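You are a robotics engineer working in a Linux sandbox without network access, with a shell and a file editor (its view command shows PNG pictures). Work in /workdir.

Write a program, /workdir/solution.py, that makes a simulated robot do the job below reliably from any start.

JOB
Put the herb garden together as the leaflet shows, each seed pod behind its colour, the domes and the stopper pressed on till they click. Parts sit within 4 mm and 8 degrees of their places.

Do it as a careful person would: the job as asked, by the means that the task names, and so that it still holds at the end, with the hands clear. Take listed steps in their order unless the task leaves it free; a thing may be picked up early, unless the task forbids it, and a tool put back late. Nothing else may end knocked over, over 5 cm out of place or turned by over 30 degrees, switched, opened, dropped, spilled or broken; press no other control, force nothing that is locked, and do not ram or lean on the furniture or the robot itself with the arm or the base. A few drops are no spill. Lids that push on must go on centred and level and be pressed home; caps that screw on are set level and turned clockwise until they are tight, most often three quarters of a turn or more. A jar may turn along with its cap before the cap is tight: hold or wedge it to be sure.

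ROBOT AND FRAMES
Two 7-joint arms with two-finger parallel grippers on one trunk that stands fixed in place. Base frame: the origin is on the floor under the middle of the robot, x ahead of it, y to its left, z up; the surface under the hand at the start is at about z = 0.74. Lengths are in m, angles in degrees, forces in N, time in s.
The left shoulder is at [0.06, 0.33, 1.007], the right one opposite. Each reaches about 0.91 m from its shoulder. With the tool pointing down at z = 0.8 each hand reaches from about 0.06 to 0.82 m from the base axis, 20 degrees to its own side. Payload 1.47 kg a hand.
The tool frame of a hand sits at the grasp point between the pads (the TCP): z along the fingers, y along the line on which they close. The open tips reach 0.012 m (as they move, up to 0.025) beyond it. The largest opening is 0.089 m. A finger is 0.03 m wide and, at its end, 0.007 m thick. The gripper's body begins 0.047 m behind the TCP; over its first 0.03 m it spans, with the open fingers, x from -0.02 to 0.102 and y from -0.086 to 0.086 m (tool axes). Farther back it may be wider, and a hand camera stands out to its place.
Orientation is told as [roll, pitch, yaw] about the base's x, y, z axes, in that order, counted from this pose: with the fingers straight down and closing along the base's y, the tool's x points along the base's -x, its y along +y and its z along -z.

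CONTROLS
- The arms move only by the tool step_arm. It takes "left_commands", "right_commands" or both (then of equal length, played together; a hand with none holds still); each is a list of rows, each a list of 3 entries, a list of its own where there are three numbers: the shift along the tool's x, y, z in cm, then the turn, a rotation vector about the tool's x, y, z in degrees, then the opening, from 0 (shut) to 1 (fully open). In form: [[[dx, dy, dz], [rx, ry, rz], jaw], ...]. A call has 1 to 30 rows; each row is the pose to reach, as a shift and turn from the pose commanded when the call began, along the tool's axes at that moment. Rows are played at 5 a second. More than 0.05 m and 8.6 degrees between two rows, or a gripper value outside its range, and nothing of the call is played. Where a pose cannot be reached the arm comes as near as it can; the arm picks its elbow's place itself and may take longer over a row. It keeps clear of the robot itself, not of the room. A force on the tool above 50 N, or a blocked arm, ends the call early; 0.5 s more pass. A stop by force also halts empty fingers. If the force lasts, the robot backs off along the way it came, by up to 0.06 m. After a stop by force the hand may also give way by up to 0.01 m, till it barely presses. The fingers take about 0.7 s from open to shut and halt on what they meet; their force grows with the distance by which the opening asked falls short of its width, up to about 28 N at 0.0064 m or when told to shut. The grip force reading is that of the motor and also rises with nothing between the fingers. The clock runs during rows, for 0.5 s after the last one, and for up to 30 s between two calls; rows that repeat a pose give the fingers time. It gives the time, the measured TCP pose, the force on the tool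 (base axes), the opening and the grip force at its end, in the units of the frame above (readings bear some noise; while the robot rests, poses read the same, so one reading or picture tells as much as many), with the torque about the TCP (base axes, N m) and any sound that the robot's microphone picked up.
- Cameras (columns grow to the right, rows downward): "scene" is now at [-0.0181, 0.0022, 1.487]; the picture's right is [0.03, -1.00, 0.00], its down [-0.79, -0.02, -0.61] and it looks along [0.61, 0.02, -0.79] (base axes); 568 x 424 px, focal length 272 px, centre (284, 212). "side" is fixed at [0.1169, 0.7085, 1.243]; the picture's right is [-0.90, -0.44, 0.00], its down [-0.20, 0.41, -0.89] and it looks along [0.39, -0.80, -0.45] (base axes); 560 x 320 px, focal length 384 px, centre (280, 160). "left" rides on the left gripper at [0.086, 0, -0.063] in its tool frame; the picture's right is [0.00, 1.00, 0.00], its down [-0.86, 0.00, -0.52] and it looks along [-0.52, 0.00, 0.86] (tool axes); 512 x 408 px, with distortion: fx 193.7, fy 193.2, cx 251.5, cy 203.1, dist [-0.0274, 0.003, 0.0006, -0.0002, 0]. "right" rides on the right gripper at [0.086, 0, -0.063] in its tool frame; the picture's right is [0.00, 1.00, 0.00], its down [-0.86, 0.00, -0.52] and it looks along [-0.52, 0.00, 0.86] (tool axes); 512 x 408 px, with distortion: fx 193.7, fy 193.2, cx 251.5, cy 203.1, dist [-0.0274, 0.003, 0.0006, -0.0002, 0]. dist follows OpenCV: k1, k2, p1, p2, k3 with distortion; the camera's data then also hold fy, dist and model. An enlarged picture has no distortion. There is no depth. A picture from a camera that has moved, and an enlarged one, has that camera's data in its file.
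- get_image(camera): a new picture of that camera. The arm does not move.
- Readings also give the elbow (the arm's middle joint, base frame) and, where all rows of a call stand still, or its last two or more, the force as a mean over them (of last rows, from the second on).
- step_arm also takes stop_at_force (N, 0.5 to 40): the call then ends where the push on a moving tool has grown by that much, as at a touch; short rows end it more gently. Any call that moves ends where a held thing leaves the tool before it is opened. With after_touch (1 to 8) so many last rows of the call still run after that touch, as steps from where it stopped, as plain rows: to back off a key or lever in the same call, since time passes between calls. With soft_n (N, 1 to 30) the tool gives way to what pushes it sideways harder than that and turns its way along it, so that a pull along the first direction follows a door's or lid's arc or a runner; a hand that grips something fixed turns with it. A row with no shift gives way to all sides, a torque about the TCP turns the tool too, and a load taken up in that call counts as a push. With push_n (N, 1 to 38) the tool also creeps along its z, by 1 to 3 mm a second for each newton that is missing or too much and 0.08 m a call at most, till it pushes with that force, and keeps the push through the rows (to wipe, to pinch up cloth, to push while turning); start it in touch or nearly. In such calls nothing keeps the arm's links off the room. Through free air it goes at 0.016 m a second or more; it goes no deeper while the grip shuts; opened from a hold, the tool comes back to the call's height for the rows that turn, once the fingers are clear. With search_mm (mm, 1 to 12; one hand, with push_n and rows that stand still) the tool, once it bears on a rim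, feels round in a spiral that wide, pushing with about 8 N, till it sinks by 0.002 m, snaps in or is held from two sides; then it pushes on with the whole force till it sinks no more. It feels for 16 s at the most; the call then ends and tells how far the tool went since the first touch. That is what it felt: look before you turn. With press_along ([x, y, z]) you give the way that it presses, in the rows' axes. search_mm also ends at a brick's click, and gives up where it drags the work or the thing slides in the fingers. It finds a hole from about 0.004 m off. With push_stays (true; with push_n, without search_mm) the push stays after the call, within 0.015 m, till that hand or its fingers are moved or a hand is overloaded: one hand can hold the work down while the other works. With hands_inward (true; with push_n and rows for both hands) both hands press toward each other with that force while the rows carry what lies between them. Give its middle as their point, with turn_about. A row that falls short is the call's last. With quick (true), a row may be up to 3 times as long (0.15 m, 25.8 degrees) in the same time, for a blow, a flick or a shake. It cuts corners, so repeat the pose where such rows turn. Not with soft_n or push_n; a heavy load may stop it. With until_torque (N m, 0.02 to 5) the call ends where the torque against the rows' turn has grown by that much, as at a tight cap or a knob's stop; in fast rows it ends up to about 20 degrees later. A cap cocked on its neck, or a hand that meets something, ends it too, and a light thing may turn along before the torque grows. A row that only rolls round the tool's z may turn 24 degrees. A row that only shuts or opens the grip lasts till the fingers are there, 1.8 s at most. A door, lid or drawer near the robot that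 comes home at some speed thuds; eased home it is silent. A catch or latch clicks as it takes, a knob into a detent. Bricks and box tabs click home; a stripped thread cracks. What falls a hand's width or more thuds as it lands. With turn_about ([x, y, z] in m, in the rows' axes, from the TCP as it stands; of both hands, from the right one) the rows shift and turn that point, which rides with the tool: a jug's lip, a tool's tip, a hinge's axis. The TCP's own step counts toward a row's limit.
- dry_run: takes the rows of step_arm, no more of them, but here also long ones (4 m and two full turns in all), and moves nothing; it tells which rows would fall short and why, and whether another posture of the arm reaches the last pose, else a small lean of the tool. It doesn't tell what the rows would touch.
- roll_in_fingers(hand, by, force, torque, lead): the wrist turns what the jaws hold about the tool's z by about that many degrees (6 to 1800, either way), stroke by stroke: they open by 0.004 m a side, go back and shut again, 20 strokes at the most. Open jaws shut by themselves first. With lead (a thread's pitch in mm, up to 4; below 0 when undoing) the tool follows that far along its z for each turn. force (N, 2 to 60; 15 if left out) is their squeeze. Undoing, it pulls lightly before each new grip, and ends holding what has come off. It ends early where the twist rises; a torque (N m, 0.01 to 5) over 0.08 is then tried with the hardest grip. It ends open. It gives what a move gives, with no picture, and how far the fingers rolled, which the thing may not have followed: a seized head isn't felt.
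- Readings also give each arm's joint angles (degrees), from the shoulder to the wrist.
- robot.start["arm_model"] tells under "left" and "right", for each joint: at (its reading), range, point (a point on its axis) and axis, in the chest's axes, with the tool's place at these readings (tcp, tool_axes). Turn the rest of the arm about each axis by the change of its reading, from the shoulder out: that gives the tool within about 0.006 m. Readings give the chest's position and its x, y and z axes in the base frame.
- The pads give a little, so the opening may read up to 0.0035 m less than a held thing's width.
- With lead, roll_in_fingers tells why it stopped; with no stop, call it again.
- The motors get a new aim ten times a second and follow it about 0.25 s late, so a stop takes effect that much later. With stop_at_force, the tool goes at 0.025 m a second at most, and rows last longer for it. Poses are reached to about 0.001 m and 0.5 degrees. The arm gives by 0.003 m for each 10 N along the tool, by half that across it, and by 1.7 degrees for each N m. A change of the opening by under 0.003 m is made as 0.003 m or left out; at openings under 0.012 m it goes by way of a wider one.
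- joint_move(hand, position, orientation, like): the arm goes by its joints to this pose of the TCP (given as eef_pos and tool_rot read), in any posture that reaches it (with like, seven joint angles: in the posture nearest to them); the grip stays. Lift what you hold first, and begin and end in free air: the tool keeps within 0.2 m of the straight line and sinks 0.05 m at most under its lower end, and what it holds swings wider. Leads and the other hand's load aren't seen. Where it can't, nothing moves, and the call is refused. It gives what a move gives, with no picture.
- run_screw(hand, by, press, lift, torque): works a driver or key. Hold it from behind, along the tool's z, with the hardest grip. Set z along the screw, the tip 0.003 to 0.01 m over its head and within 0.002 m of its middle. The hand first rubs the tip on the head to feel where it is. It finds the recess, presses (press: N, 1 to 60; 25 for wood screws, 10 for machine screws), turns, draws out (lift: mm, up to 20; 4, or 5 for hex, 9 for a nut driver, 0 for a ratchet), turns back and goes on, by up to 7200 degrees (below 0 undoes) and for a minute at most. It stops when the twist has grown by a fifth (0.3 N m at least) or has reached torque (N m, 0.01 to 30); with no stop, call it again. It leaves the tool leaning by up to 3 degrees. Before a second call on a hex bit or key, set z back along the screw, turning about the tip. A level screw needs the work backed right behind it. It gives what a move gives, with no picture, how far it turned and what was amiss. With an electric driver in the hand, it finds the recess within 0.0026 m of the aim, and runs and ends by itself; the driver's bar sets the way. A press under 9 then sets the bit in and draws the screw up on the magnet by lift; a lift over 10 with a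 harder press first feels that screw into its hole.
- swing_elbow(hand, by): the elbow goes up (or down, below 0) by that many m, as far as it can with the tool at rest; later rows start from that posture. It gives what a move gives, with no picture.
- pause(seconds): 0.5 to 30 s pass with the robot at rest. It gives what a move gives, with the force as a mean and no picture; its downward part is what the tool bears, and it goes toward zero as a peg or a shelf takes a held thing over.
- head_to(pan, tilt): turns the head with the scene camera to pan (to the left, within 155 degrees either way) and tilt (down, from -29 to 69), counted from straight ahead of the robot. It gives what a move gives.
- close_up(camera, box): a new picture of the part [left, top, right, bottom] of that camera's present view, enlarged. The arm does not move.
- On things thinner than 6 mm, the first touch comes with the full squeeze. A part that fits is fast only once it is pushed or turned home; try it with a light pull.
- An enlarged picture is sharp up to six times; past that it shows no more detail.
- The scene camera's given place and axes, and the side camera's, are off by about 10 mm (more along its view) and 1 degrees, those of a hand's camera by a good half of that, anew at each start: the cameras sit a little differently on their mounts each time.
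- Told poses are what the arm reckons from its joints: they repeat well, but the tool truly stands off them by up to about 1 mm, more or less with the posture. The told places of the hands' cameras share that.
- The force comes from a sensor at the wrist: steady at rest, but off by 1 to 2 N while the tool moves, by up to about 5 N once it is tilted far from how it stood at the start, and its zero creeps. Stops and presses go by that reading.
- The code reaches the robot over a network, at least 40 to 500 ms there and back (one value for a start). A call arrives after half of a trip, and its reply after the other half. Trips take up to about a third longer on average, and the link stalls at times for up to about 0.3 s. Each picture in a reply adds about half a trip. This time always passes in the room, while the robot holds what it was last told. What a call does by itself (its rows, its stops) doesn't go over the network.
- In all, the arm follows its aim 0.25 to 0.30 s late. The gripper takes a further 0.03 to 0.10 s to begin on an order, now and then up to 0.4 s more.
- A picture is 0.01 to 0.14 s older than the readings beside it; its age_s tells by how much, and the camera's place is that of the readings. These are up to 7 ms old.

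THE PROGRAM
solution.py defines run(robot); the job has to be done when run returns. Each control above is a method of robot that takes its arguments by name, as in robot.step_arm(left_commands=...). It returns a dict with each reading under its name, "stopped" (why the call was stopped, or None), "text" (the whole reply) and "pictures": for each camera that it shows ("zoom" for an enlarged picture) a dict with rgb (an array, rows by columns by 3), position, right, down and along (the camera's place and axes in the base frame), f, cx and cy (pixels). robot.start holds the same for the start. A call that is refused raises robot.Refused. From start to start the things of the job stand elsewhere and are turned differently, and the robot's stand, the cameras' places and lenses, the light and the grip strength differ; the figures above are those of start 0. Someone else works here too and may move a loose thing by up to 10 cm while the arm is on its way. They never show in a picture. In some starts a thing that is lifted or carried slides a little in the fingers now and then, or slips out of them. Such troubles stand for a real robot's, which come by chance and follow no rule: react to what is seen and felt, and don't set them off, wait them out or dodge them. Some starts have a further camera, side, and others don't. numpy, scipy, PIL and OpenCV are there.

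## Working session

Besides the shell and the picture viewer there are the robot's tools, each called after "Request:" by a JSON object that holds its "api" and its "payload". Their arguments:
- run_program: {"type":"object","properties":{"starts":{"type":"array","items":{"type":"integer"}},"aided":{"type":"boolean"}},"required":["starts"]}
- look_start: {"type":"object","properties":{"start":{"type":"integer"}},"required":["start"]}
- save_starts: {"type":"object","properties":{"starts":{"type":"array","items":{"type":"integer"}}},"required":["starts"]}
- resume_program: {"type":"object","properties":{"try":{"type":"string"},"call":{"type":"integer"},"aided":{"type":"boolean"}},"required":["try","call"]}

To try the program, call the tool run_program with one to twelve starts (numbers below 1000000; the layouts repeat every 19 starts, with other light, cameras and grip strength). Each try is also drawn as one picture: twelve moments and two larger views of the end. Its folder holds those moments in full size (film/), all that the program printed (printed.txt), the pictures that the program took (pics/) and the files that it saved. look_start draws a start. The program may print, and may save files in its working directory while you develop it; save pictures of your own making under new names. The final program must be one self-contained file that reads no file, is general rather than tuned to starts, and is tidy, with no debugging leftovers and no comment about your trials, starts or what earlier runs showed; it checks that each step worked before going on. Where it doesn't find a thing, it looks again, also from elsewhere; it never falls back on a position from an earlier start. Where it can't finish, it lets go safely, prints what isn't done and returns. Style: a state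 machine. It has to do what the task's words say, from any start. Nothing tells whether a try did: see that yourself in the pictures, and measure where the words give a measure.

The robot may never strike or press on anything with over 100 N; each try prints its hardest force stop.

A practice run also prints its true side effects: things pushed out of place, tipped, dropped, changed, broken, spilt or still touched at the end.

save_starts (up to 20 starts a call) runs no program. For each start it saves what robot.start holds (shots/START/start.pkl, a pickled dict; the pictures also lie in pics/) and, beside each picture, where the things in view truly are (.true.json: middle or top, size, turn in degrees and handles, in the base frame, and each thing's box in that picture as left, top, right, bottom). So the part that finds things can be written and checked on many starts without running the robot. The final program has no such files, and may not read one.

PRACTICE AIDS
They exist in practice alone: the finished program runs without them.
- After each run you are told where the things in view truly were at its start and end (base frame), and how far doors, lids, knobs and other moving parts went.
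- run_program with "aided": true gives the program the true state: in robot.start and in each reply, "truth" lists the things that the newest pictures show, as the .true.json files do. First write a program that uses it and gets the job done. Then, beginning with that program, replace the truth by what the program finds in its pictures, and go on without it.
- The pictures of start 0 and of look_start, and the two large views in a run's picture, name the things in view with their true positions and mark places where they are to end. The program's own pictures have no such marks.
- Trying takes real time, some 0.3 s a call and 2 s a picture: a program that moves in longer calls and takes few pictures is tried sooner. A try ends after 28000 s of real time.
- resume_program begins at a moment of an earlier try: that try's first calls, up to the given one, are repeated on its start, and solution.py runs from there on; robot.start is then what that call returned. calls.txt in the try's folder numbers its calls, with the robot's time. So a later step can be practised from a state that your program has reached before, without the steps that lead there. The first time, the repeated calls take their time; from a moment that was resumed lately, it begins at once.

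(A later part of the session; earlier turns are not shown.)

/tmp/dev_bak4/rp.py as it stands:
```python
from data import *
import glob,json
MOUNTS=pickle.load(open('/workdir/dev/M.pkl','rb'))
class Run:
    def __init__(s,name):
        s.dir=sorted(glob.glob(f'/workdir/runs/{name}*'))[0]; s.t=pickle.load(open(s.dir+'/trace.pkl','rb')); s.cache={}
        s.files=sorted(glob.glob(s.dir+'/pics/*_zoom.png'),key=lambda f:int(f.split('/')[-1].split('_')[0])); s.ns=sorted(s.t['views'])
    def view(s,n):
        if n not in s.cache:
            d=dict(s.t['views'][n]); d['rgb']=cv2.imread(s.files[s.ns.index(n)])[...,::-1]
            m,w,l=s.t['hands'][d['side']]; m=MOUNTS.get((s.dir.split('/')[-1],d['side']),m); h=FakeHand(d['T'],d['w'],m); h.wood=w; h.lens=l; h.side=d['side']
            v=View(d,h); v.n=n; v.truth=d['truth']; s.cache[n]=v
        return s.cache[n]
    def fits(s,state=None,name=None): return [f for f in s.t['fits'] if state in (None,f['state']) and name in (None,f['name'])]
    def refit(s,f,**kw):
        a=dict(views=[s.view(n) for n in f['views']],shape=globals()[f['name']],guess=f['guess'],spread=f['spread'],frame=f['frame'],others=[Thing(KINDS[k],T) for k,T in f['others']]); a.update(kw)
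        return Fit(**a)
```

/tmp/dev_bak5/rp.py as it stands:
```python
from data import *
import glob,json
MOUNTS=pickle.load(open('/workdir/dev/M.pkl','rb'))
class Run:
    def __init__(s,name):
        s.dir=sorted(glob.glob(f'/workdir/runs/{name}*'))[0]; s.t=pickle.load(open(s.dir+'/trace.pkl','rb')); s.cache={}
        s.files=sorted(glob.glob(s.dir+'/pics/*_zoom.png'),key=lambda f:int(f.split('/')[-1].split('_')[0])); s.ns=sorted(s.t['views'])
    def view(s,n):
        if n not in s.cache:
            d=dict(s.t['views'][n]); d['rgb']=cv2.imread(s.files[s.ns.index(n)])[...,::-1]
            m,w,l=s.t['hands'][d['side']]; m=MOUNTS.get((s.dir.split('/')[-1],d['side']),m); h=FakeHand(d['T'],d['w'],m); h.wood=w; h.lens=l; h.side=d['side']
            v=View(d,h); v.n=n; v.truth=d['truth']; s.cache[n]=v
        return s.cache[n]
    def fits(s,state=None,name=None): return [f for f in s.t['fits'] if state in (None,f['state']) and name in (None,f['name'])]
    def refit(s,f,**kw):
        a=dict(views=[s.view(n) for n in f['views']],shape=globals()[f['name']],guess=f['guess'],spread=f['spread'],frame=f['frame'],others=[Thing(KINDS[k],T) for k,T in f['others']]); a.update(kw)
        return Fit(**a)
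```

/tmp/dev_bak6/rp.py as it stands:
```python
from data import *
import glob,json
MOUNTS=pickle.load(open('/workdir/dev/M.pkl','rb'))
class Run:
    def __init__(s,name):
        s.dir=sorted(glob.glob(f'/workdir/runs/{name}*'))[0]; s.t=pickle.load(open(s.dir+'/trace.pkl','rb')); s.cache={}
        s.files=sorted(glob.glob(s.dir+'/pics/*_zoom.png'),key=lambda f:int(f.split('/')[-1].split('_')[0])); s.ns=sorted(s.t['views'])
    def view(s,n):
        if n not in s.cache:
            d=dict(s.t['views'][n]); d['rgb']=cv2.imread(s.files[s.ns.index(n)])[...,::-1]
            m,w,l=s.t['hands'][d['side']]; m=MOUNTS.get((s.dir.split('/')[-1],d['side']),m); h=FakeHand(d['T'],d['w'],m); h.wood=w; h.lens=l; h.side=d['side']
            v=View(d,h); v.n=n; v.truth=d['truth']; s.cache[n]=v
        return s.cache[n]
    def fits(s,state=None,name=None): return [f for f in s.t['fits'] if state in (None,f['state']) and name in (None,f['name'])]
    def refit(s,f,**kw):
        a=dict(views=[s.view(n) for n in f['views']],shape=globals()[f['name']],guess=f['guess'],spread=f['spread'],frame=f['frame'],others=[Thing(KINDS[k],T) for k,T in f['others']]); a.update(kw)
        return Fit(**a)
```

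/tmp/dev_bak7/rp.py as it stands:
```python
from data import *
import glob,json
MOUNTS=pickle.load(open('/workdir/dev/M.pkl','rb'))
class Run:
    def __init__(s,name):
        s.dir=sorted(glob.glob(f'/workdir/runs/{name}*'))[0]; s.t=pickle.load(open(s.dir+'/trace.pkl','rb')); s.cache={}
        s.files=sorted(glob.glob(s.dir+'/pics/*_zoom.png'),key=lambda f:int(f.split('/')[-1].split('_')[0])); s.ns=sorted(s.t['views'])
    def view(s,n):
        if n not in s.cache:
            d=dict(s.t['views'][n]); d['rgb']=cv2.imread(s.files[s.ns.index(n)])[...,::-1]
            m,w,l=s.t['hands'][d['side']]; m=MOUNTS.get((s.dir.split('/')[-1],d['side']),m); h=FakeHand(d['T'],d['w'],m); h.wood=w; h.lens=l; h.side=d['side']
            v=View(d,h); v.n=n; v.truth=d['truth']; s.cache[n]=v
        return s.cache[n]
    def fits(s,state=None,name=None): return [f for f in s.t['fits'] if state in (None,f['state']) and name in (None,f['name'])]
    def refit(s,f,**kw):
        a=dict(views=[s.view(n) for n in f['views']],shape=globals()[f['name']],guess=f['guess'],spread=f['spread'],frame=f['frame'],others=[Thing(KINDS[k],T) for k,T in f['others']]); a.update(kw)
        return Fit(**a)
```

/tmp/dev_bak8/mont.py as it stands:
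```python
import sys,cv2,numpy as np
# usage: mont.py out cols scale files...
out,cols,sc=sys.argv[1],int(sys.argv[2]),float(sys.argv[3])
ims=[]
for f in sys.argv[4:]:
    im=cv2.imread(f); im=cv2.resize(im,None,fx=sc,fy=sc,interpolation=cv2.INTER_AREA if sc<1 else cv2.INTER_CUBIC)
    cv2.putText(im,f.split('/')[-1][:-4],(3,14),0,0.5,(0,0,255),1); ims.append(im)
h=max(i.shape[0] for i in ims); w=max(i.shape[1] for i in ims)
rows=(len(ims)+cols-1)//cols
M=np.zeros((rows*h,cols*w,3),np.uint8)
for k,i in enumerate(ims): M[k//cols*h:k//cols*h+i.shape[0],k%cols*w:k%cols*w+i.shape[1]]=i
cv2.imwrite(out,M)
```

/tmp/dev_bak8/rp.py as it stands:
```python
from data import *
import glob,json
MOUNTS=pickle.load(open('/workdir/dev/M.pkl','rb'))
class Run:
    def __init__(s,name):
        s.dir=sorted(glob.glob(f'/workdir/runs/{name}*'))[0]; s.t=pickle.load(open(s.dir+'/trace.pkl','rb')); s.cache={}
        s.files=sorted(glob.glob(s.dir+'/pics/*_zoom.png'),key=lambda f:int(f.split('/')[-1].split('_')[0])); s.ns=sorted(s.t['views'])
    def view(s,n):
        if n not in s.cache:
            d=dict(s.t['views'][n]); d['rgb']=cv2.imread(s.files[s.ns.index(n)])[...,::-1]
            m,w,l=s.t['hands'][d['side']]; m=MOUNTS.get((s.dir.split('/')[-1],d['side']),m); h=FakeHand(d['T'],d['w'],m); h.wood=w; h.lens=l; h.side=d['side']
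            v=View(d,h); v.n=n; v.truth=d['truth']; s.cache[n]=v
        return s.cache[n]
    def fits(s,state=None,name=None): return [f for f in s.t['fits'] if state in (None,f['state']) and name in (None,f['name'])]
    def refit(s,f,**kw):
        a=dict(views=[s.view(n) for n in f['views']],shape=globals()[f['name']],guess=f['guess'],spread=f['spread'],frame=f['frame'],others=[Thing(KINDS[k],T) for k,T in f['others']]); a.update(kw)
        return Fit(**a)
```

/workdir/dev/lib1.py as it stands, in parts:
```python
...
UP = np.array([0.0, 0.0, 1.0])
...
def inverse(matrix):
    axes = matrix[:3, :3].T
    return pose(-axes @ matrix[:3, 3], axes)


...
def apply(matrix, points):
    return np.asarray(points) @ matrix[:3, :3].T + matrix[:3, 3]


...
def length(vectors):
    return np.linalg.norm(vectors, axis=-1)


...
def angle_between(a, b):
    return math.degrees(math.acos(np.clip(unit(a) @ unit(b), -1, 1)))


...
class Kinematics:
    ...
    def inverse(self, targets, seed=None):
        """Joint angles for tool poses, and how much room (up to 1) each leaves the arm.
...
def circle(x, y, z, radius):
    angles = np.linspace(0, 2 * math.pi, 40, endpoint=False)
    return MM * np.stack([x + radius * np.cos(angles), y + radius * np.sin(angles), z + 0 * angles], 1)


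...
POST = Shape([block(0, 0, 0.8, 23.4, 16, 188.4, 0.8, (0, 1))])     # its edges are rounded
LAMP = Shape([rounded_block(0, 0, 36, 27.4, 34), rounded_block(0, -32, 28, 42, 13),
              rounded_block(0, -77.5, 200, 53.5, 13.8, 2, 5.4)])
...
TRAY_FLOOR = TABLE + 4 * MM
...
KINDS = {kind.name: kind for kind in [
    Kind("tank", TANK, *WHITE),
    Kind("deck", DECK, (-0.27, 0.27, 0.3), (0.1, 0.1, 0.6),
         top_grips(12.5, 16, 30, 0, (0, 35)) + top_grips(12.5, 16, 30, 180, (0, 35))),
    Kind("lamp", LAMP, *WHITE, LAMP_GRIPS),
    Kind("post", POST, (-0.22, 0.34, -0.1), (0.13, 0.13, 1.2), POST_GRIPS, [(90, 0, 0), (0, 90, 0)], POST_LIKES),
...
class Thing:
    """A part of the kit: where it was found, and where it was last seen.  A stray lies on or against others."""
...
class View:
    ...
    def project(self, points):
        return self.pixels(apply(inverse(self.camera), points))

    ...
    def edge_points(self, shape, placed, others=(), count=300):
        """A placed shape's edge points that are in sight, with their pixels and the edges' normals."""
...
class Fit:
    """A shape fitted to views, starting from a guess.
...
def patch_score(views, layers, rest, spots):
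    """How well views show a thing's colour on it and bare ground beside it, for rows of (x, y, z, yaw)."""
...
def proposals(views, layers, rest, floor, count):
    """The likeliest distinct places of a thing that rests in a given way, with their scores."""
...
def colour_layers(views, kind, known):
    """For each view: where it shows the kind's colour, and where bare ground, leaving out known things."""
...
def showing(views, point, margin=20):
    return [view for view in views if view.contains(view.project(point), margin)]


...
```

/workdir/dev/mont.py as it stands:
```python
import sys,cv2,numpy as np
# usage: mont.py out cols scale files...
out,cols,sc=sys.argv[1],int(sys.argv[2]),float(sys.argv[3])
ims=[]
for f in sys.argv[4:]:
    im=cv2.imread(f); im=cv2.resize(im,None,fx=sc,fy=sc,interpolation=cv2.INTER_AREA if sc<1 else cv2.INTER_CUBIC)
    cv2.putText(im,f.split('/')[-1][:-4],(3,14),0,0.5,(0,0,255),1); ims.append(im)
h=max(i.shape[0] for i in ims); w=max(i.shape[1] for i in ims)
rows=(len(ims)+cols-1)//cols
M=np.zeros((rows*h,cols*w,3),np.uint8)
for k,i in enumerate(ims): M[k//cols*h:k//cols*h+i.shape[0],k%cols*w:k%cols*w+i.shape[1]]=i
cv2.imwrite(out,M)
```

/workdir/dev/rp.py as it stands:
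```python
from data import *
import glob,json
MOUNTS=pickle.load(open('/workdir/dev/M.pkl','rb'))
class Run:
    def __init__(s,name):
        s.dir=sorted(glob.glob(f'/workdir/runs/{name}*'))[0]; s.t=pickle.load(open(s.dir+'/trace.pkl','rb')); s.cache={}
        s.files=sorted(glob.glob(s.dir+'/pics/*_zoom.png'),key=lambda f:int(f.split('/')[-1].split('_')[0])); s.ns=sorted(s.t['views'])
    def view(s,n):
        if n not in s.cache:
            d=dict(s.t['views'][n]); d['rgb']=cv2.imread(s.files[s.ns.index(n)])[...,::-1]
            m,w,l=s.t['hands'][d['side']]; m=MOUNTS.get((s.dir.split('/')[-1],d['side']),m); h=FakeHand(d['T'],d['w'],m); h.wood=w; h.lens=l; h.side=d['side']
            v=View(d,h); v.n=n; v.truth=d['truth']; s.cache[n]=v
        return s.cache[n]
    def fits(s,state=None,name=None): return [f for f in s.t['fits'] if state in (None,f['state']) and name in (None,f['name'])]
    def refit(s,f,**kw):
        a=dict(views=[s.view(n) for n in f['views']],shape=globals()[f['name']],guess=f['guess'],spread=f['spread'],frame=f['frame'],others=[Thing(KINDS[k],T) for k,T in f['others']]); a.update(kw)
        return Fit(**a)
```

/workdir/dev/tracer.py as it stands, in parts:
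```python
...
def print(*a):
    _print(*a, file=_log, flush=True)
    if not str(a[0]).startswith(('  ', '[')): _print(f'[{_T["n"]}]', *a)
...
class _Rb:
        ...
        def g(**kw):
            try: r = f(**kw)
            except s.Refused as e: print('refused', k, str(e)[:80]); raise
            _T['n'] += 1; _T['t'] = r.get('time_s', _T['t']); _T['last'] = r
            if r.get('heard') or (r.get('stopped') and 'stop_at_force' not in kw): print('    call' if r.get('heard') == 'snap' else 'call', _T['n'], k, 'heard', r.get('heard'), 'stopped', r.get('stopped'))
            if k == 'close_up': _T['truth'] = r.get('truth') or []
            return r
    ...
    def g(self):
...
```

```bash
cd /workdir/runs && awk '/== lamp/{f=1} f' 036_start49/log.txt | cut -c1-220 | head -80; echo; awk '/== lamp/{f=1} f' 036_start52/log.txt | cut -c1-220 | head -60
```

```text
  == lamp right at [ 557.99 -297.    761.4 ] heading 0 lean 0
    402 approach LAMP    q0.80 n198 d[ 0.43  0.54 -0.84 -0.    0.   -0.08]
    402 approach LAMP    q0.85 n198 d[ 0.51  0.54 -0.69 -0.16  0.65  0.32]
    402 approach LAMP    q0.35 n166 d[ 1.01  0.43 -0.41  0.    0.   -0.22]
    404 grasp    lower False -> 0.1 F[-0.1 -0.9  0.2]
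    405 grasp    LAMP    q0.67 n172 d[-0.49  0.28  0.15 -0.   -0.    0.21]
    405 grasp    LAMP    q0.79 n172 d[ 1.05  0.03  1.06 -0.46  0.51  0.39]
    405 grasp    LAMP    q0.32 n166 d[ 0.37 -0.12  0.46  0.    0.   -0.24]
    408 grasp    lift True dF[ 0.  -0.2 -1.8]
    call 408 width 26.7
    call 411 place heading -39 lean -0 [38. 10.  0. 94.  0. 76. 77.]
    412 align    LAMP    q0.72 n153 d[ 1.26  0.08  0.9  -0.   -0.01  0.17]
    412 align    LAMP    q0.72 n154 d[ 1.33  0.08  0.96 -0.05  0.05  0.21]
    412 align    LAMP    q0.73 n155 d[ 1.76  0.01  1.07 -0.14  0.78  0.72]
    412 align    POST    q0.85 n73 d[-0.38 -0.65 -0.01  0.16  0.15  0.04]
    415 align    LAMP    q0.69 n185 d[ 1.11  0.1   0.77  0.06 -0.01  0.07]
    415 align    LAMP    q0.81 n179 d[-0.55 -0.12 -2.3   0.55  3.65 -0.28]
    415 align    LAMP    q0.82 n179 d[-0.66 -0.12 -2.53  0.84  3.47 -0.34]
    415 align    POST    q0.92 n150 d[-0.15 -0.89 -0.    0.1   0.2  -0.02]
    417 align    LAMP    q0.82 n181 d[-0.43  0.32 -0.46  0.11  0.    0.04]
    417 align    LAMP    q0.83 n181 d[-0.45  0.31 -0.52  0.21 -0.08  0.03]
    417 align    LAMP    q0.83 n180 d[-0.44  0.29 -0.62  0.35 -0.09  0.08]
    417 align    POST    q0.63 n257 d[-1.07  0.22  0.    0.09  0.25 -0.06]
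    419 align    LAMP    q0.83 n181 d[ 0.06 -0.24  0.31  0.06  0.   -0.  ]
    419 align    LAMP    q0.83 n181 d[ 0.04 -0.24  0.29  0.13 -0.09 -0.01]
    419 align    LAMP    q0.83 n181 d[ 0.03 -0.25  0.21  0.2  -0.07 -0.  ]
    419 align    POST    q0.68 n377 d[ 0.03 -0.94 -0.22  0.29  0.41 -0.15]
    421 insert   lower True -> 21.3 F[ 0.  -0.9 -0.1]
    423 insert   press 5 idle[ 0.1 -1.  -0.7] moved[-0.2 -0.5 -0.3] F[ 0.  -1.   0.1]
    425 insert   lift True dF[ 0.1 -0.1 -0.1]
lamp: the part does not go in
[425 689s cpu76] recover
    call 428 place heading -39 lean 4 [39. 10.  1. 94. -4. 77. 80.]
    429 align    LAMP    q0.54 n156 d[ 0.44  0.22 -0.09  0.12  0.04 -0.1 ]
    429 align    LAMP    q0.67 n156 d[ 0.69  0.27  2.18 -0.55 -3.88  0.2 ]
    429 align    LAMP    q0.72 n157 d[ 1.59  0.36  2.88 -1.08 -2.89  0.73]
    429 align    POST    q0.88 n72 d[-0.25 -0.26  0.04  0.16  0.01  0.02]
    432 align    LAMP    q0.71 n181 d[ 0.42  0.04  0.93  0.06 -0.02  0.14]
    432 align    LAMP    q0.82 n178 d[-1.1  -0.25 -1.94  0.48  3.74 -0.2 ]
    432 align    LAMP    q0.83 n177 d[-1.18 -0.26 -2.14  0.69  3.66 -0.23]
    432 align    POST    q0.85 n151 d[-0.39 -0.53  0.    0.08  0.11 -0.03]
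    434 align    LAMP    q0.82 n181 d[0.5  0.03 0.08 0.09 0.01 0.  ]
    434 align    LAMP    q0.82 n182 d[ 0.48  0.02 -0.    0.15  0.05  0.  ]
    434 align    LAMP    q0.83 n182 d[ 0.47  0.02 -0.03  0.23 -0.04 -0.  ]
    434 align    POST    q0.69 n252 d[-0.61 -0.3  -0.    0.08 -0.16 -0.07]
    436 insert   lower True -> 20.1 F[ 0.1 -1.2  0.1]
    438 insert   press 5 idle[ 0.2 -1.3 -1. ] moved[-0.1  0.1 -0.3] F[ 0.2 -0.9 -0.1]
    440 insert   lift True dF[-0.2  0.4 -0.6]
lamp: the part does not go in
[440 710s cpu78] recover
    call 443 place heading -39 lean 3 [38. 10.  2. 94. -4. 77. 80.]
    444 align    LAMP    q0.52 n153 d[-0.59  0.1  -0.48  0.02  0.04 -0.1 ]
    444 align    LAMP    q0.66 n152 d[-0.12  0.08  2.01 -0.54 -3.65  0.29]
    444 align    LAMP    q0.70 n154 d[ 0.76  0.15  2.72 -1.05 -2.75  0.77]
    444 align    POST    q0.92 n72 d[-0.76 -0.85  0.01  0.33 -0.08  0.03]
    447 align    LAMP    q0.75 n181 d[-0.08  0.29  0.02  0.15  0.07 -0.62]
    447 align    LAMP    q0.81 n178 d[-0.5   0.22 -2.03  0.47  3.72 -0.28]
    447 align    LAMP    q0.82 n177 d[-0.59  0.22 -2.19  0.7   3.53 -0.34]
    447 align    POST    q0.92 n158 d[ 0.04 -1.54 -0.69  0.57  0.3   0.04]
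    449 align    LAMP    q0.77 n180 d[ 0.02 -0.1   0.03  0.09  0.07 -0.18]
    449 align    LAMP    q0.81 n178 d[-0.13 -0.21 -1.51  0.38  3.05  0.21]
    449 align    LAMP    q0.82 n177 d[-0.19 -0.24 -1.87  0.52  3.64  0.28]
    449 align    POST    q0.95 n236 d[-0.18 -1.32 -0.    0.29  0.01 -0.03]
    451 insert   lower True -> 6.3 F[ 0.1 -1.2  0.6]
    454 check    LAMP    q0.71 n171 d[ 0.76  0.91 -0.24 -1.72  2.06  0.26]
    454 check    LAMP    q0.72 n174 d[ 0.98  0.75  0.43 -1.97  2.47  0.38]
[454 726s cpu79] choose
[454 726s cpu79] finish
The herb garden is put together.

  == lamp right at [ 643.81 -284.41  760.94] heading -4 lean 20
lamp: there is no clear way for the right hand
[395 739s cpu74] recover
[395 739s cpu74] choose
  == lamp right at [ 643.81 -284.41  760.94] heading -4 lean 20
lamp: there is no clear way for the right hand
[395 739s cpu75] recover
[409 765s cpu97] choose
  == lamp right at [ 643.54 -284.37  761.25] heading -4 lean 20
    412 approach LAMP    q0.88 n191 d[-0.73  0.65  0.46  0.    0.   -0.  ]
    412 approach LAMP    q0.88 n194 d[-0.69  0.76  0.79 -0.25 -0.24  0.1 ]
    412 approach LAMP    q0.48 n147 d[-0.69  0.25  0.03  0.    0.    0.31]
    414 grasp    lower False -> 0.3 F[ 0.2  0.5 -0.2]
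    415 grasp    LAMP    q0.76 n173 d[ 0.08 -0.12  0.44 -0.    0.   -0.04]
    415 grasp    LAMP    q0.82 n170 d[-0.03  0.32  0.98 -0.59 -0.59  0.27]
    415 grasp    LAMP    q0.32 n160 d[ 0.1  -0.24 -0.01  0.    0.   -0.25]
    418 grasp    lift True dF[ 0.   0.5 -1.3]
    call 418 width 26.9
    call 421 place heading 18 lean 20 [26. 30.  0. 71. -4. 59.  9.]
    422 align    LAMP    q0.39 n161 d[ 2.2  -0.58 -0.33 -0.06 -0.14  0.54]
    422 align    LAMP    q0.75 n154 d[ 0.25 -0.42 -1.9  -0.51 -3.53  0.21]
    422 align    LAMP    q0.78 n152 d[ 0.77 -0.5  -1.   -0.89 -3.23  0.45]
    422 align    POST    q0.79 n65 d[-0.6  -0.73 -0.02 -0.    0.41 -0.01]
    425 align    LAMP    q0.87 n166 d[-0.25 -0.82  0.04  0.14  0.01  0.14]
    425 align    LAMP    q0.88 n167 d[-0.11 -0.83  0.04  0.27  0.31  0.09]
    425 align    LAMP    q0.88 n167 d[-0.26 -0.84  0.21  0.51 -0.25  0.  ]
    425 align    POST    q0.82 n209 d[ 1.17 -0.18 -0.    0.05  0.33 -0.03]
    427 align    LAMP    q0.88 n166 d[-0.07  0.03 -0.68  0.1   0.01  0.01]
    427 align    LAMP    q0.88 n167 d[-0.    0.02 -0.62  0.22  0.09 -0.04]
    427 align    LAMP    q0.88 n166 d[-0.13  0.01 -0.43  0.42 -0.45 -0.14]
    427 align    POST    q0.84 n356 d[ 1.2  -0.17 -0.    0.05  0.33 -0.02]
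    429 insert   lower True -> 6.0 F[-0.1  0.4  0.3]
    432 check    LAMP    q0.77 n156 d[-1.42  2.18 -0.6  -2.23 -0.48  0.32]
    432 check    LAMP    q0.78 n159 d[-1.73  2.31 -1.31 -1.98 -0.66  0.19]
[432 827s cpu100] choose
[432 827s cpu100] finish
The herb garden is put together.
```

```bash
cd /workdir/runs/036_start49 && python3 ../../dev/mont.py /tmp/m.png 3 0.9 f412_align.jpg f415_align.jpg f419_align.jpg f429_align.jpg f432_align.jpg f449_align.jpg; cd /workdir/dev; cat e24.py | head -40; python3 - <<'E'
from rp import *
r=Run('036_start49')
for n in (405,412,415,417,419,429,432,434,444,447,449,454):
    tr=[t for t in r.t['views'][n]['truth'] if t['name']=='grow lamp']
    T=r.t['views'][n]['T']
    print(n,[(np.round(t['centre'],4),t['yaw'],t['tilt']) for t in tr], 'tool tilt %.1f'%angle_between(T[:3,2],-UP), T[:3,3].round(4))
print(r.t['views'][412]['truth'][0])
E
```

```text
from rp import *
np.set_printoptions(precision=1,suppress=True,linewidth=200)
for name in sys.argv[1:]:
    R=Run(name); F=R.t['fits']; print(name)
    ns=sorted({f['n'] for f in F if f['name']=='POST' and f['state'] in('feel','align')})
    for n in ns:
        fs=[f for f in F if f['n']==n and f['name']=='POST']
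        if len(fs)<2: continue
        V=R.t['views'][n]; T=V['T']; ah=unit(T[:3,0]*(1,1,0)); A=np.array([ah,np.cross(UP,ah),UP])
        tp={x['name']:x for x in V['truth']}.get('lamp post')
        if not tp: print(n,'no truth'); continue
        def d(P):
            ax=A@P[:3,2]; ax*=np.sign(ax[2])
            return '%s pitch%5.1f'%(A@(apply(P,POST.middle)-tp['centre'])*1000, math.degrees(math.atan2(ax[0],ax[2])))
        print(' ',n,fs[0]['state'],'true c',A@(np.array(tp['centre'])-T[:3,3])*1000,'tilt',tp['tilt'],'h %.1f'%((tp['foot_top_z'][1]-tp['foot_top_z'][0])*1000),'| guess',d(fs[0]['guess']),'| A q%.2f'%fs[0]['q'],d(fs[0]['pose']),'| B q%.2f'%fs[1]['q'],d(fs[1]['pose']))
print(tp)
405 [(array([ 0.56, -0.3 ,  0.76]), -180.0, 0)] tool tilt 0.1 [ 0.56 -0.34  0.78]
412 [(array([0.5 , 0.03, 1.01]), 141.0, 0)] tool tilt 0.3 [ 0.47 -0.    1.04]
415 [(array([0.5 , 0.03, 0.98]), 140.0, 0)] tool tilt 0.2 [ 0.47 -0.    1.  ]
417 [(array([0.5 , 0.03, 0.98]), 141.0, 3)] tool tilt 3.4 [ 0.47 -0.    1.01]
419 [(array([0.5 , 0.03, 0.98]), 141.0, 3)] tool tilt 3.4 [ 0.47 -0.    1.01]
429 [(array([0.5 , 0.03, 1.01]), 141.0, 4)] tool tilt 3.6 [ 0.47 -0.    1.04]
432 [(array([0.5 , 0.03, 0.98]), 140.0, 0)] tool tilt 0.4 [ 0.47 -0.    1.  ]
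434 [(array([0.5 , 0.03, 0.98]), 141.0, 3)] tool tilt 3.3 [ 0.47 -0.    1.01]
444 [(array([0.5 , 0.03, 1.01]), 141.0, 3)] tool tilt 3.3 [ 0.47 -0.    1.04]
447 [(array([0.5 , 0.03, 0.98]), 140.0, 1)] tool tilt 0.6 [ 0.47 -0.    1.  ]
449 [(array([0.5 , 0.03, 0.98]), 141.0, 1)] tool tilt 0.6 [ 0.47 -0.    1.  ]
454 [(array([0.5 , 0.03, 0.95]), 141.0, 2)] tool tilt 0.5 [ 0.47 -0.    1.04]
{'name': 'herb garden tank', 'centre': [0.511, 0.043, 0.775], 'size': [0.27, 0.147, 0.07], 'yaw': 141.0, 'tilt': 0, 'foot_top_z': [0.74, 0.81]}
```

View /tmp/m.png

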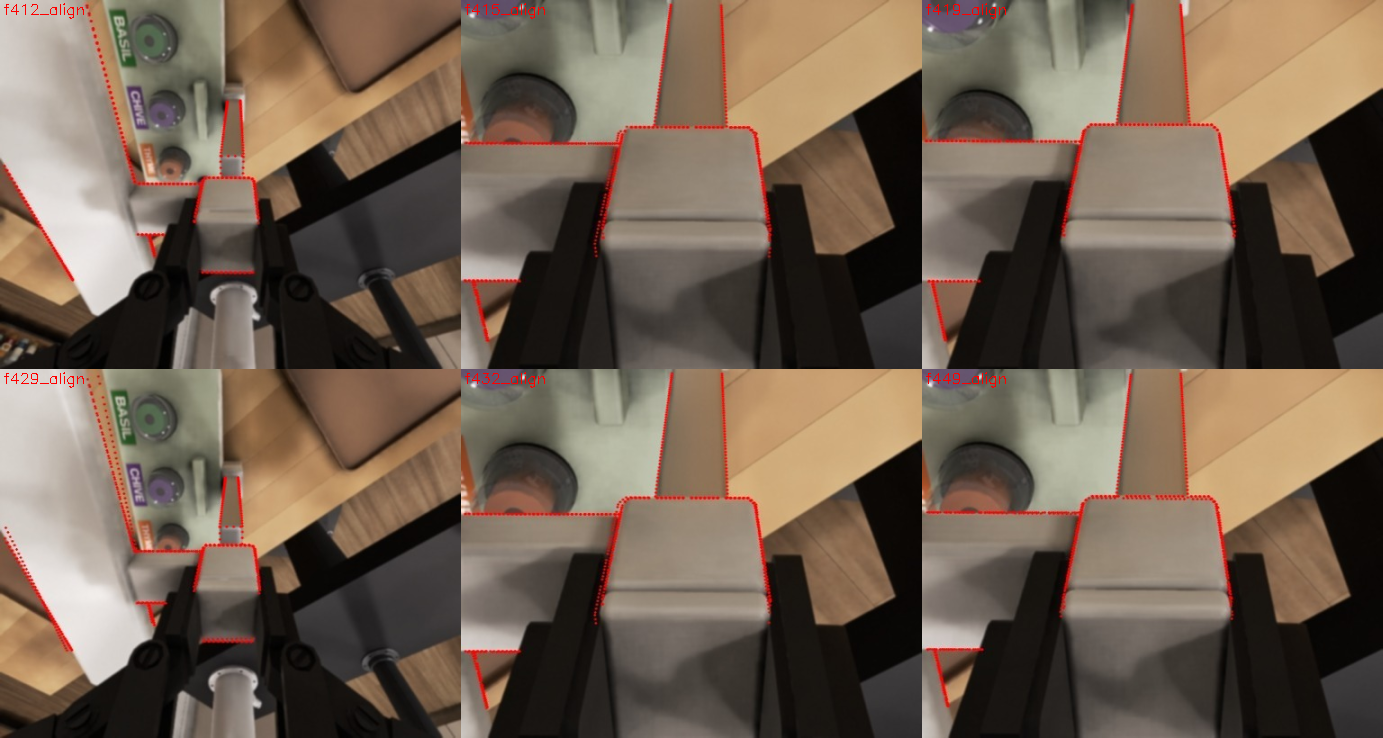

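```bash
cd /workdir/dev; cat t_post.py; cat data.py; python3 - <<'E'
from rp import *
r=Run('036_start57')
ns=[n for n in r.ns if r.t['views'][n]['state']=='survey']
print(ns)
ims=[]
for grp,P in ((ns[:4],(0.591,0.541,0.752)),(ns[8:12],(0.748,0.054,0.752))):
    for n in grp:
        v=r.view(n); im=np.clip(v.image,0,255).astype('u1')[...,::-1].copy()
        for p,c in ((P,(0,0,255)),((0.509,-0.484,0.752),(0,255,0))):
            u=v.project(np.array(p)); cv2.circle(im,(int(u[0]),int(u[1])),8,c,2)
        cv2.imwrite(f'/tmp/v{n}.png',im); ims.append(f'/tmp/v{n}.png')
import os; os.system('python3 mont.py /tmp/m.png 4 0.58 '+' '.join(ims))
E
```

```text
from rp import *
np.set_printoptions(precision=1,suppress=True,linewidth=200)
kind=KINDS['post']
for name in sys.argv[1:]:
    R=Run(name); ns=[n for n in R.ns if R.t['views'][n]['state']=='survey']
    groups=[]
    for n in ns:
        if groups and n-groups[-1][-1]<9: groups[-1].append(n)
        else: groups.append([n])
    V=[R.view(n) for n in groups[0]]
    sc=R.t['scenes'][min(R.t['scenes'])]
    known=[Thing(KINDS[k],T) for k,T in list(sc['built'].values())+sc['loose'] if k in('tank','deck','lamp')]
    r=detect(V,kind,known,1)
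    tr=[x for v in V for x in v.truth if 'post' in x['name']][0]
    out=['%s rest%d'%((r[0].middle-tr['centre'])*1000,r[0].rest) if r else None]
    for f in R.fits(None,'POST'):
        if f['state'] in('approach','grasp') and f['spread'][3]==0 and len(out)<3 and f['n'] not in [o[0] for o in out[1:]]:
            th=Thing(kind,f['guess']); s=f['spread'][1]; qs=[]
            for guess in (th.pose,th.twin):
                g=R.refit(f,guess=guess,spread=(4*s,s,0,0,0,s/2),frame=th.frame); qs.append(g)
            t2=[x for x in R.t['views'][f['n']]['truth'] if 'post' in x['name']][0]
            out.append((f['n'],'q%.2f tw%.2f %s'%(qs[0].quality,qs[1].quality,(apply(qs[0].pose,POST.middle)-t2['centre'])*1000)))
    print(name,*out)
from lib1 import *
import pickle,time,sys
np.set_printoptions(precision=2,suppress=True,linewidth=190)
NS=(1,5,6,8,11,12,13,14,15,16,17,18)
def load(n): return pickle.load(open(f'/workdir/runs/017_start{n}/S.pkl','rb'))
def views(S,pre,hands=None):
    out=[]
    for k,p in S.items():
        if k.startswith(pre):
            h=FakeHand(p['T'],p['w'],np.eye(4)); h.side=p['side']; h.lens=S['lens'][h.side]; v=View(p,h); v.name=k; out.append(v)
    return out
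def truth(S):
    out=[]
    for t in S['truth']:
        n=t['name']; x,y,z=t['centre']; f=t['foot_top_z'][0]; T=flat_pose(x,y,f,t['yaw'])
        if 'tray' in n or 'leaf' in n: continue
        if 'tank' in n: T=T@flat_pose(0,-0.0145,0)
        if 'grow lamp' in n: T=T@flat_pose(0,0.0455,0)
        if 'post' in n: T=flat_pose(x,y,z,t['yaw']+90)@pose((0.095,0,0),np.array([[0,0,-1],[1,0,0],[0,-1,0.]]))
        key={'herb':'tank','filter':'filter','net':'basket','sprouting':'dome','filler':'stopper','lamp':'post'}.get(n.split()[0], n.split()[1] if n.startswith('grow') else n.split()[0])
        out.append((key,T))
    return out
[50, 53, 58, 61, 124, 127, 132, 135, 382, 385, 390, 393, 396, 399, 402, 405, 410, 413, 416, 419, 422, 425, 428, 431, 436, 439, 442, 445]
```

View /tmp/m.png

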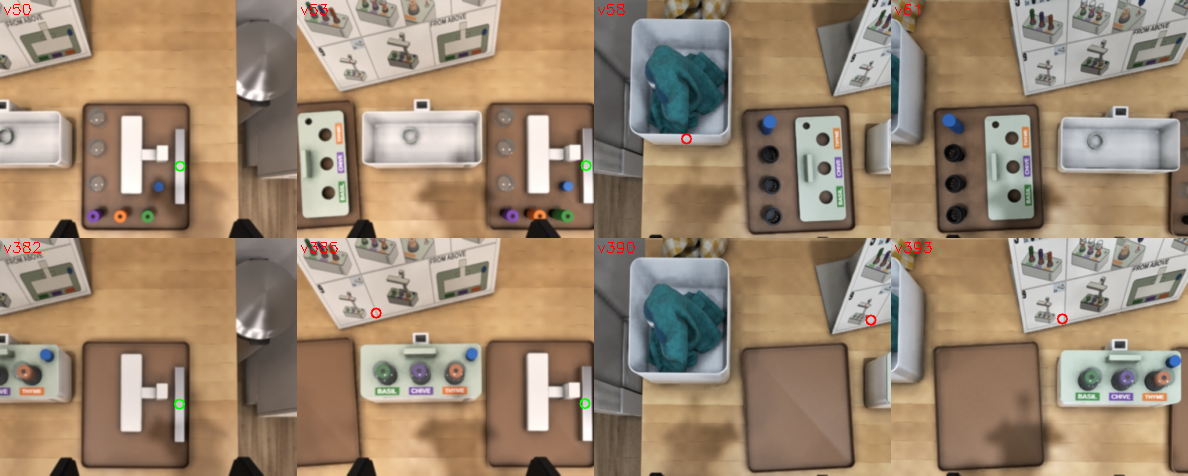

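```bash
cd /workdir/dev; cat > t_post2.py <<'E'
from rp import *
np.set_printoptions(precision=2,suppress=True,linewidth=200)
kind=KINDS['post']
def groups(R):
    ns=[n for n in R.ns if R.t['views'][n]['state']=='survey']; g=[]
    for n in ns:
        if g and n-g[-1][-1]<9: g[-1].append(n)
        else: g.append([n])
    return g
for name in sys.argv[1:]:
    R=Run(name); V=[R.view(n) for n in groups(R)[0][:4]]
    sc=R.t['scenes'][min(R.t['scenes'])]
    known=[Thing(KINDS[k],T) for k,T in list(sc['built'].values())+sc['loose'] if k in('tank','deck','lamp')]
    tr=[x for v in V for x in v.truth if 'post' in x['name']][0]
    layers=colour_layers(V,kind,known); out=[]
    rest=kind.rests[0]
    ts=patch_score(V,layers,rest,np.array([(*tr['centre'][:2],TRAY_FLOOR,tr['yaw']+a) for a in (0,90)])).max()
    for rank, rest in enumerate(kind.rests[:1]):
        for score, guess in proposals(V, layers, rest, TRAY_FLOOR, 4):
            slack, frame = 3 + 30 * rest.radius, Thing(kind, guess).frame
            spread = (kind.stretch * slack, slack, 0, 0, 0, 3 * rest.turns)
            fit = Fit(showing(V, frame[:3, 3], 0), kind.shape, guess, spread, frame, known)
            d=length(apply(fit.pose,POST.middle)-tr['centre'])*1000
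            out.append('%s%.0fmm s%.2f q%.2f'%('*' if d<40 else '',d,score,fit.quality))
    print(name,'true s%.2f |'%ts,' | '.join(out),flush=True)
E
python3 t_post2.py $(cd ../runs; ls -d 036_* 035_* 034_* 033_* 2>/dev/null)
```

```text
Traceback (most recent call last):
  File "/workdir/dev/t_post2.py", line 11, in <module>
    R=Run(name); V=[R.view(n) for n in groups(R)[0][:4]]
                                       ~~~~~~~~~^^^
IndexError: list index out of range
```

```bash
cd /workdir/dev; python3 t_post2.py $(cd ../runs; ls -d 036_* 035_* 032_* 031_* 029_* 2>/dev/null) 2>&1; ls ../runs | tr '\n' ' '
```

```text
029_start14 true s0.71 | *1mm s0.73 q0.69 | *1mm s0.71 q0.69 | *1mm s0.57 q0.69 | 646mm s0.42 q0.36
029_start20 true s0.77 | *1mm s0.76 q0.55 | *1mm s0.78 q0.55 | *1mm s0.60 q0.55 | *1mm s0.63 q0.55
029_start27 true s0.61 | *1mm s0.78 q0.49 | *1mm s0.70 q0.48 | *1mm s0.51 q0.47 | *1mm s0.59 q0.49
029_start30 true s0.67 | *1mm s0.72 q0.70 | *1mm s0.77 q0.71 | 529mm s0.51 q0.46 | 942mm s0.47 q0.66
029_start32 true s0.73 | *1mm s0.64 q0.65 | *1mm s0.76 q0.64 | 1001mm s0.46 q0.45 | *1mm s0.64 q0.64
029_start34 true s0.68 | *1mm s0.73 q0.72 | *1mm s0.74 q0.71 | *1mm s0.58 q0.71 | 638mm s0.47 q0.41
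029_start36 true s0.71 | *1mm s0.74 q0.67 | *1mm s0.73 q0.67 | *0mm s0.59 q0.67 | 1054mm s0.45 q0.47
029_start40 true s0.68 | *1mm s0.74 q0.54 | *1mm s0.73 q0.54 | 1053mm s0.45 q0.47 | 618mm s0.45 q0.53
Traceback (most recent call last):
  File "/workdir/dev/t_post2.py", line 11, in <module>
    R=Run(name); V=[R.view(n) for n in groups(R)[0][:4]]
  File "/workdir/dev/rp.py", line 6, in __init__
    s.dir=sorted(glob.glob(f'/workdir/runs/{name}*'))[0]; s.t=pickle.load(open(s.dir+'/trace.pkl','rb')); s.cache={}
                                                                          ~~~~^^^^^^^^^^^^^^^^^^^^^^^^^
FileNotFoundError: [Errno 2] No such file or directory: '/workdir/runs/031_start32/trace.pkl'
002_start0 003_start0 004_start0 005_start0 006_start0 007_start0 008_start0 009_start0 010_start0 011_start0 012_start0 013_start0 014_start0 015_start0 015_start1 015_start10 015_start11 015_start2 015_start3 015_start4 015_start5 015_start6 015_start7 015_start8 015_start9 016_start14 017_start1 017_start11 017_start12 017_start13 017_start14 017_start15 017_start16 017_start17 017_start18 017_start5 017_start6 017_start8 018_start0 019_start0 020_start0 021_start0 021_start1 021_start14 021_start2 021_start3 021_start4 021_start5 021_start6 022_start2 023_start10 023_start11 023_start12 023_start13 023_start15 023_start16 023_start17 023_start18 023_start33 023_start7 023_start8 023_start9 024_start7 025_start14 025_start7 026_start14 026_start20 026_start25 026_start27 026_start30 026_start31 026_start32 026_start34 027_start32 028_start32 029_start14 029_start20 029_start27 029_start30 029_start32 029_start34 029_start36 029_start40 030_start32 031_start32 032_start32 033_start32 034_start2 034_start3 034_start4 034_start5 035_start38 035_start44 035_start45 035_start47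 035_start48 035_start50 035_start54 035_start56 036_start39 036_start46 036_start49 036_start51 036_start52 036_start53 036_start57 036_start67 
```

```bash
cd /workdir/dev; python3 t_post2.py $(cd ../runs; ls -d 036_* 035_* 034_* 2>/dev/null) 2>&1
```

```text
034_start2 true s0.71 | *1mm s0.72 q0.66 | *1mm s0.74 q0.66 | *1mm s0.58 q0.66 | *1mm s0.73 q0.66
034_start3 true s0.64 | *1mm s0.71 q0.63 | *1mm s0.74 q0.63 | *1mm s0.61 q0.63 | 588mm s0.48 q0.52
034_start4 true s0.72 | *1mm s0.77 q0.60 | *1mm s0.76 q0.59 | *1mm s0.64 q0.60 | 516mm s0.51 q0.43
034_start5 true s0.66 | *0mm s0.64 q0.74 | 510mm s0.53 q0.48 | 1033mm s0.45 q0.57 | 513mm s0.51 q0.50
035_start38 true s0.61 | 597mm s0.48 q0.54 | 591mm s0.50 q0.53 | *2mm s0.70 q0.72 | 588mm s0.47 q0.53
035_start44 true s0.61 | *1mm s0.66 q0.52 | *1mm s0.63 q0.51 | 647mm s0.49 q0.49 | 1037mm s0.44 q0.56
035_start45 true s0.66 | *1mm s0.73 q0.78 | *1mm s0.75 q0.78 | 483mm s0.47 q0.54 | 534mm s0.47 q0.52
035_start47 true s0.68 | *1mm s0.74 q0.70 | *1mm s0.73 q0.70 | *1mm s0.60 q0.69 | 577mm s0.50 q0.43
035_start48 true s0.63 | *1mm s0.70 q0.66 | *1mm s0.67 q0.67 | 1017mm s0.46 q0.52 | 944mm s0.46 q0.40
035_start50 true s0.67 | *1mm s0.70 q0.68 | *1mm s0.72 q0.70 | 614mm s0.50 q0.44 | 561mm s0.48 q0.43
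035_start54 true s0.67 | *1mm s0.71 q0.79 | 1040mm s0.45 q0.54 | *1mm s0.75 q0.80 | 498mm s0.47 q0.31
035_start56 true s0.71 | *1mm s0.73 q0.65 | *1mm s0.71 q0.64 | 594mm s0.51 q0.53 | *1mm s0.59 q0.65
036_start39 true s0.63 | *1mm s0.68 q0.50 | *1mm s0.68 q0.49 | 960mm s0.47 q0.34 | 1019mm s0.42 q0.51
036_start46 true s0.61 | *1mm s0.73 q0.51 | *1mm s0.68 q0.50 | *1mm s0.53 q0.51 | *1mm s0.57 q0.50
036_start49 true s0.65 | *1mm s0.58 q0.74 | 1040mm s0.45 q0.58 | *1mm s0.74 q0.74 | 1037mm s0.42 q0.57
036_start51 true s0.71 | *2mm s0.70 q0.66 | 1025mm s0.45 q0.67 | *2mm s0.78 q0.65 | 1024mm s0.42 q0.68
036_start52 true s0.70 | *0mm s0.74 q0.72 | *0mm s0.73 q0.72 | 1028mm s0.45 q0.35 | 646mm s0.46 q0.32
036_start53 true s0.65 | *1mm s0.72 q0.79 | *1mm s0.61 q0.79 | *1mm s0.70 q0.79 | *1mm s0.53 q0.79
036_start57 true s0.60 | 589mm s0.48 q0.54 | 592mm s0.50 q0.54 | 1029mm s0.44 q0.75 | *1mm s0.64 q0.52
036_start67 true s0.72 | *2mm s0.76 q0.52 | *2mm s0.71 q0.51 | *2mm s0.50 q0.52 | 1018mm s0.44 q0.67
```

```bash
cd /workdir/dev; cat meas.py | head -70; python3 - <<'E'
from rp import *
r=Run('036_start49')
f=[f for f in r.fits('grasp','LAMP')]
print([ (x['n'],x['q']) for x in f])
g=[f for f in r.fits('align','LAMP') if f['n']==412][0]
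held=inverse(r.t['views'][412]['T'])@g['guess']
ims=[]
for n,P in ((405,f[0]['pose']),(412,None),(415,None)):
    v=r.view(n); P=v.tool@held if P is None else P
    im=cv2.resize(np.clip(v.image,0,255).astype('u1')[...,::-1],None,fx=2,fy=2,interpolation=cv2.INTER_CUBIC)
    for u,w in v.edge_points(LAMP,P,(),200)[1]: cv2.circle(im,(int((2*u+.5)*16),int((2*w+.5)*16)),14,(0,0,255),-1,cv2.LINE_AA,4)
    cv2.imwrite(f'/tmp/v{n}.png',im); print(im.shape)
E
python3 mont.py /tmp/m.png 2 0.72 /tmp/v405.png /tmp/v415.png
```

```text
from lib0 import *
import pickle, sys
from scipy.optimize import least_squares
np.set_printoptions(precision=2,suppress=True,linewidth=170)
S=pickle.load(open('/workdir/runs/006_start0/S.pkl','rb'))
S.update({k+'b':v for k,v in pickle.load(open('/workdir/runs/005_start0/S.pkl','rb')).items()})
def mount(m): return pose(np.array(m[:3])*MM,turn(m[3:6]))
def measure(build,dims,keys,xyz,mnt,free_mount,reaches,fixed=(),per_view=0.4,zfree=False):
    """build(dict)->Shape ; joint fit of dims, pose, mount, with small per-pose offsets"""
    views=[View(S[k]) for k in keys]; names=[n for n in dims if n not in fixed]
    grp=sorted(set(k.split('_')[1] for k in keys)); gi=[grp.index(k.split('_')[1]) for k in keys]
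    x=np.concatenate([[dims[n] for n in names],xyz,mnt,np.zeros(6*len(grp))]); nd=len(names); x0=x.copy()
    def un(x):
        D=dict(dims); D.update(zip(names,x[:nd])); p=x[nd:nd+4]
        return D,flat_pose(p[0]*MM,p[1]*MM,p[2]*MM,p[3]),[v.told@mount(x[nd+4:nd+10])@mount(x[nd+10+6*g:nd+16+6*g]) for v,g in zip(views,gi)]
    for reach in reaches:
        D,T,cams=un(x); sh=build(D); obs=[]
        dsh=[]
        for n in names:
            D2=dict(D); D2[n]+=0.01; dsh.append((build(D2).edges[:,:6]-sh.edges[:,:6])/0.01)
        for v,c in zip(views,cams):
            P,uv,n=visible(v,c,sh,T); 
            if len(P)==0: obs.append(None); continue
            rr=max(2,reach*MM*v.f/length(c[:3,3]-T[:3,3]))
            d,E=profiles(v,uv,n,rr); E2=E*np.exp(-0.5*(d/rr)**2); k=E2.argmax(1); i=np.arange(len(k))
            for _ in range(3):
                k=np.clip(k,1,len(d)-2); k=k+(E[i,k+1]>E[i,k])-(E[i,k-1]>E[i,k])
            ok=(k>0)&(k<len(d)-1); k=np.clip(k,1,len(d)-2); ok&=E[i,k]>2
            a,b,cc=E[i,k-1],E[i,k],E[i,k+1]; off=d[k]+0.5*np.clip(0.5*(a-cc)/np.minimum(a-2*b+cc,-1e-6),-1,1)
            # owner edge of each point
            s,e=sh.edges[:,:3],sh.edges[:,3:6]; sp=e-s
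            tt=np.clip(((P[:,None]-s)*sp).sum(2)/((sp*sp).sum(1)+1e-18),0,1); j=length(P[:,None]-s-tt[...,None]*sp).argmin(1); tt=tt[i,j][:,None]
            dP=np.stack([ds[j,:3]*(1-tt)+ds[j,3:]*tt for ds in dsh],2) if nd else np.zeros((len(P),3,0))
            obs.append((P[ok],dP[ok],n[ok],(uv+off[:,None]*n)[ok],np.minimum(1,b[ok]/8)))
        xd=x[:nd].copy()
        def res(x,pri=True):
            D,T,cams=un(x); r=[]
            for v,c,o in zip(views,cams,obs):
                if o is None: continue
                r.append(((v.project(apply(inverse(c)@T,o[0]+o[1]@(x[:nd]-xd)))-o[3])*o[2]).sum(1)*o[4])
            if not pri: return r
            r=np.concatenate(r); r=np.sign(r)*np.sqrt(np.log1p((r/0.7)**2))*0.7/2
            return np.concatenate([r,(x[:nd]-x0[:nd])/5,(x[nd:nd+4]-x0[nd:nd+4])/[20,20,3 if zfree else 0.01,10],(x[nd+4:nd+10]-x0[nd+4:nd+10])/([6,6,6,1,1,1] if free_mount else 0.001),(x[nd+10:].reshape(-1,6)/[per_view,per_view,per_view,0.05,0.05,0.05]).ravel()])
        x=least_squares(res,x,max_nfev=12,x_scale=1.0).x
    D,T,cams=un(x); print({k:round(float(v),2) for k,v in D.items()}); print('pose',x[nd:nd+4],'mount',x[nd+4:nd+10]); print('per view',x[nd+10:].reshape(-1,6)[:,:3].ravel()); print('med res',np.array([np.median(abs(r)) for r in res(x,False)]))
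    return [overlay(v,c,build(D),T) for v,c in zip(views,cams)],x[nd+4:nd+10]
[(405, 0.6733115416331296), (405, 0.7859728306544987), (405, 0.32150505305944493)]
(820, 1024, 3)
(820, 1024, 3)
(820, 1024, 3)
```

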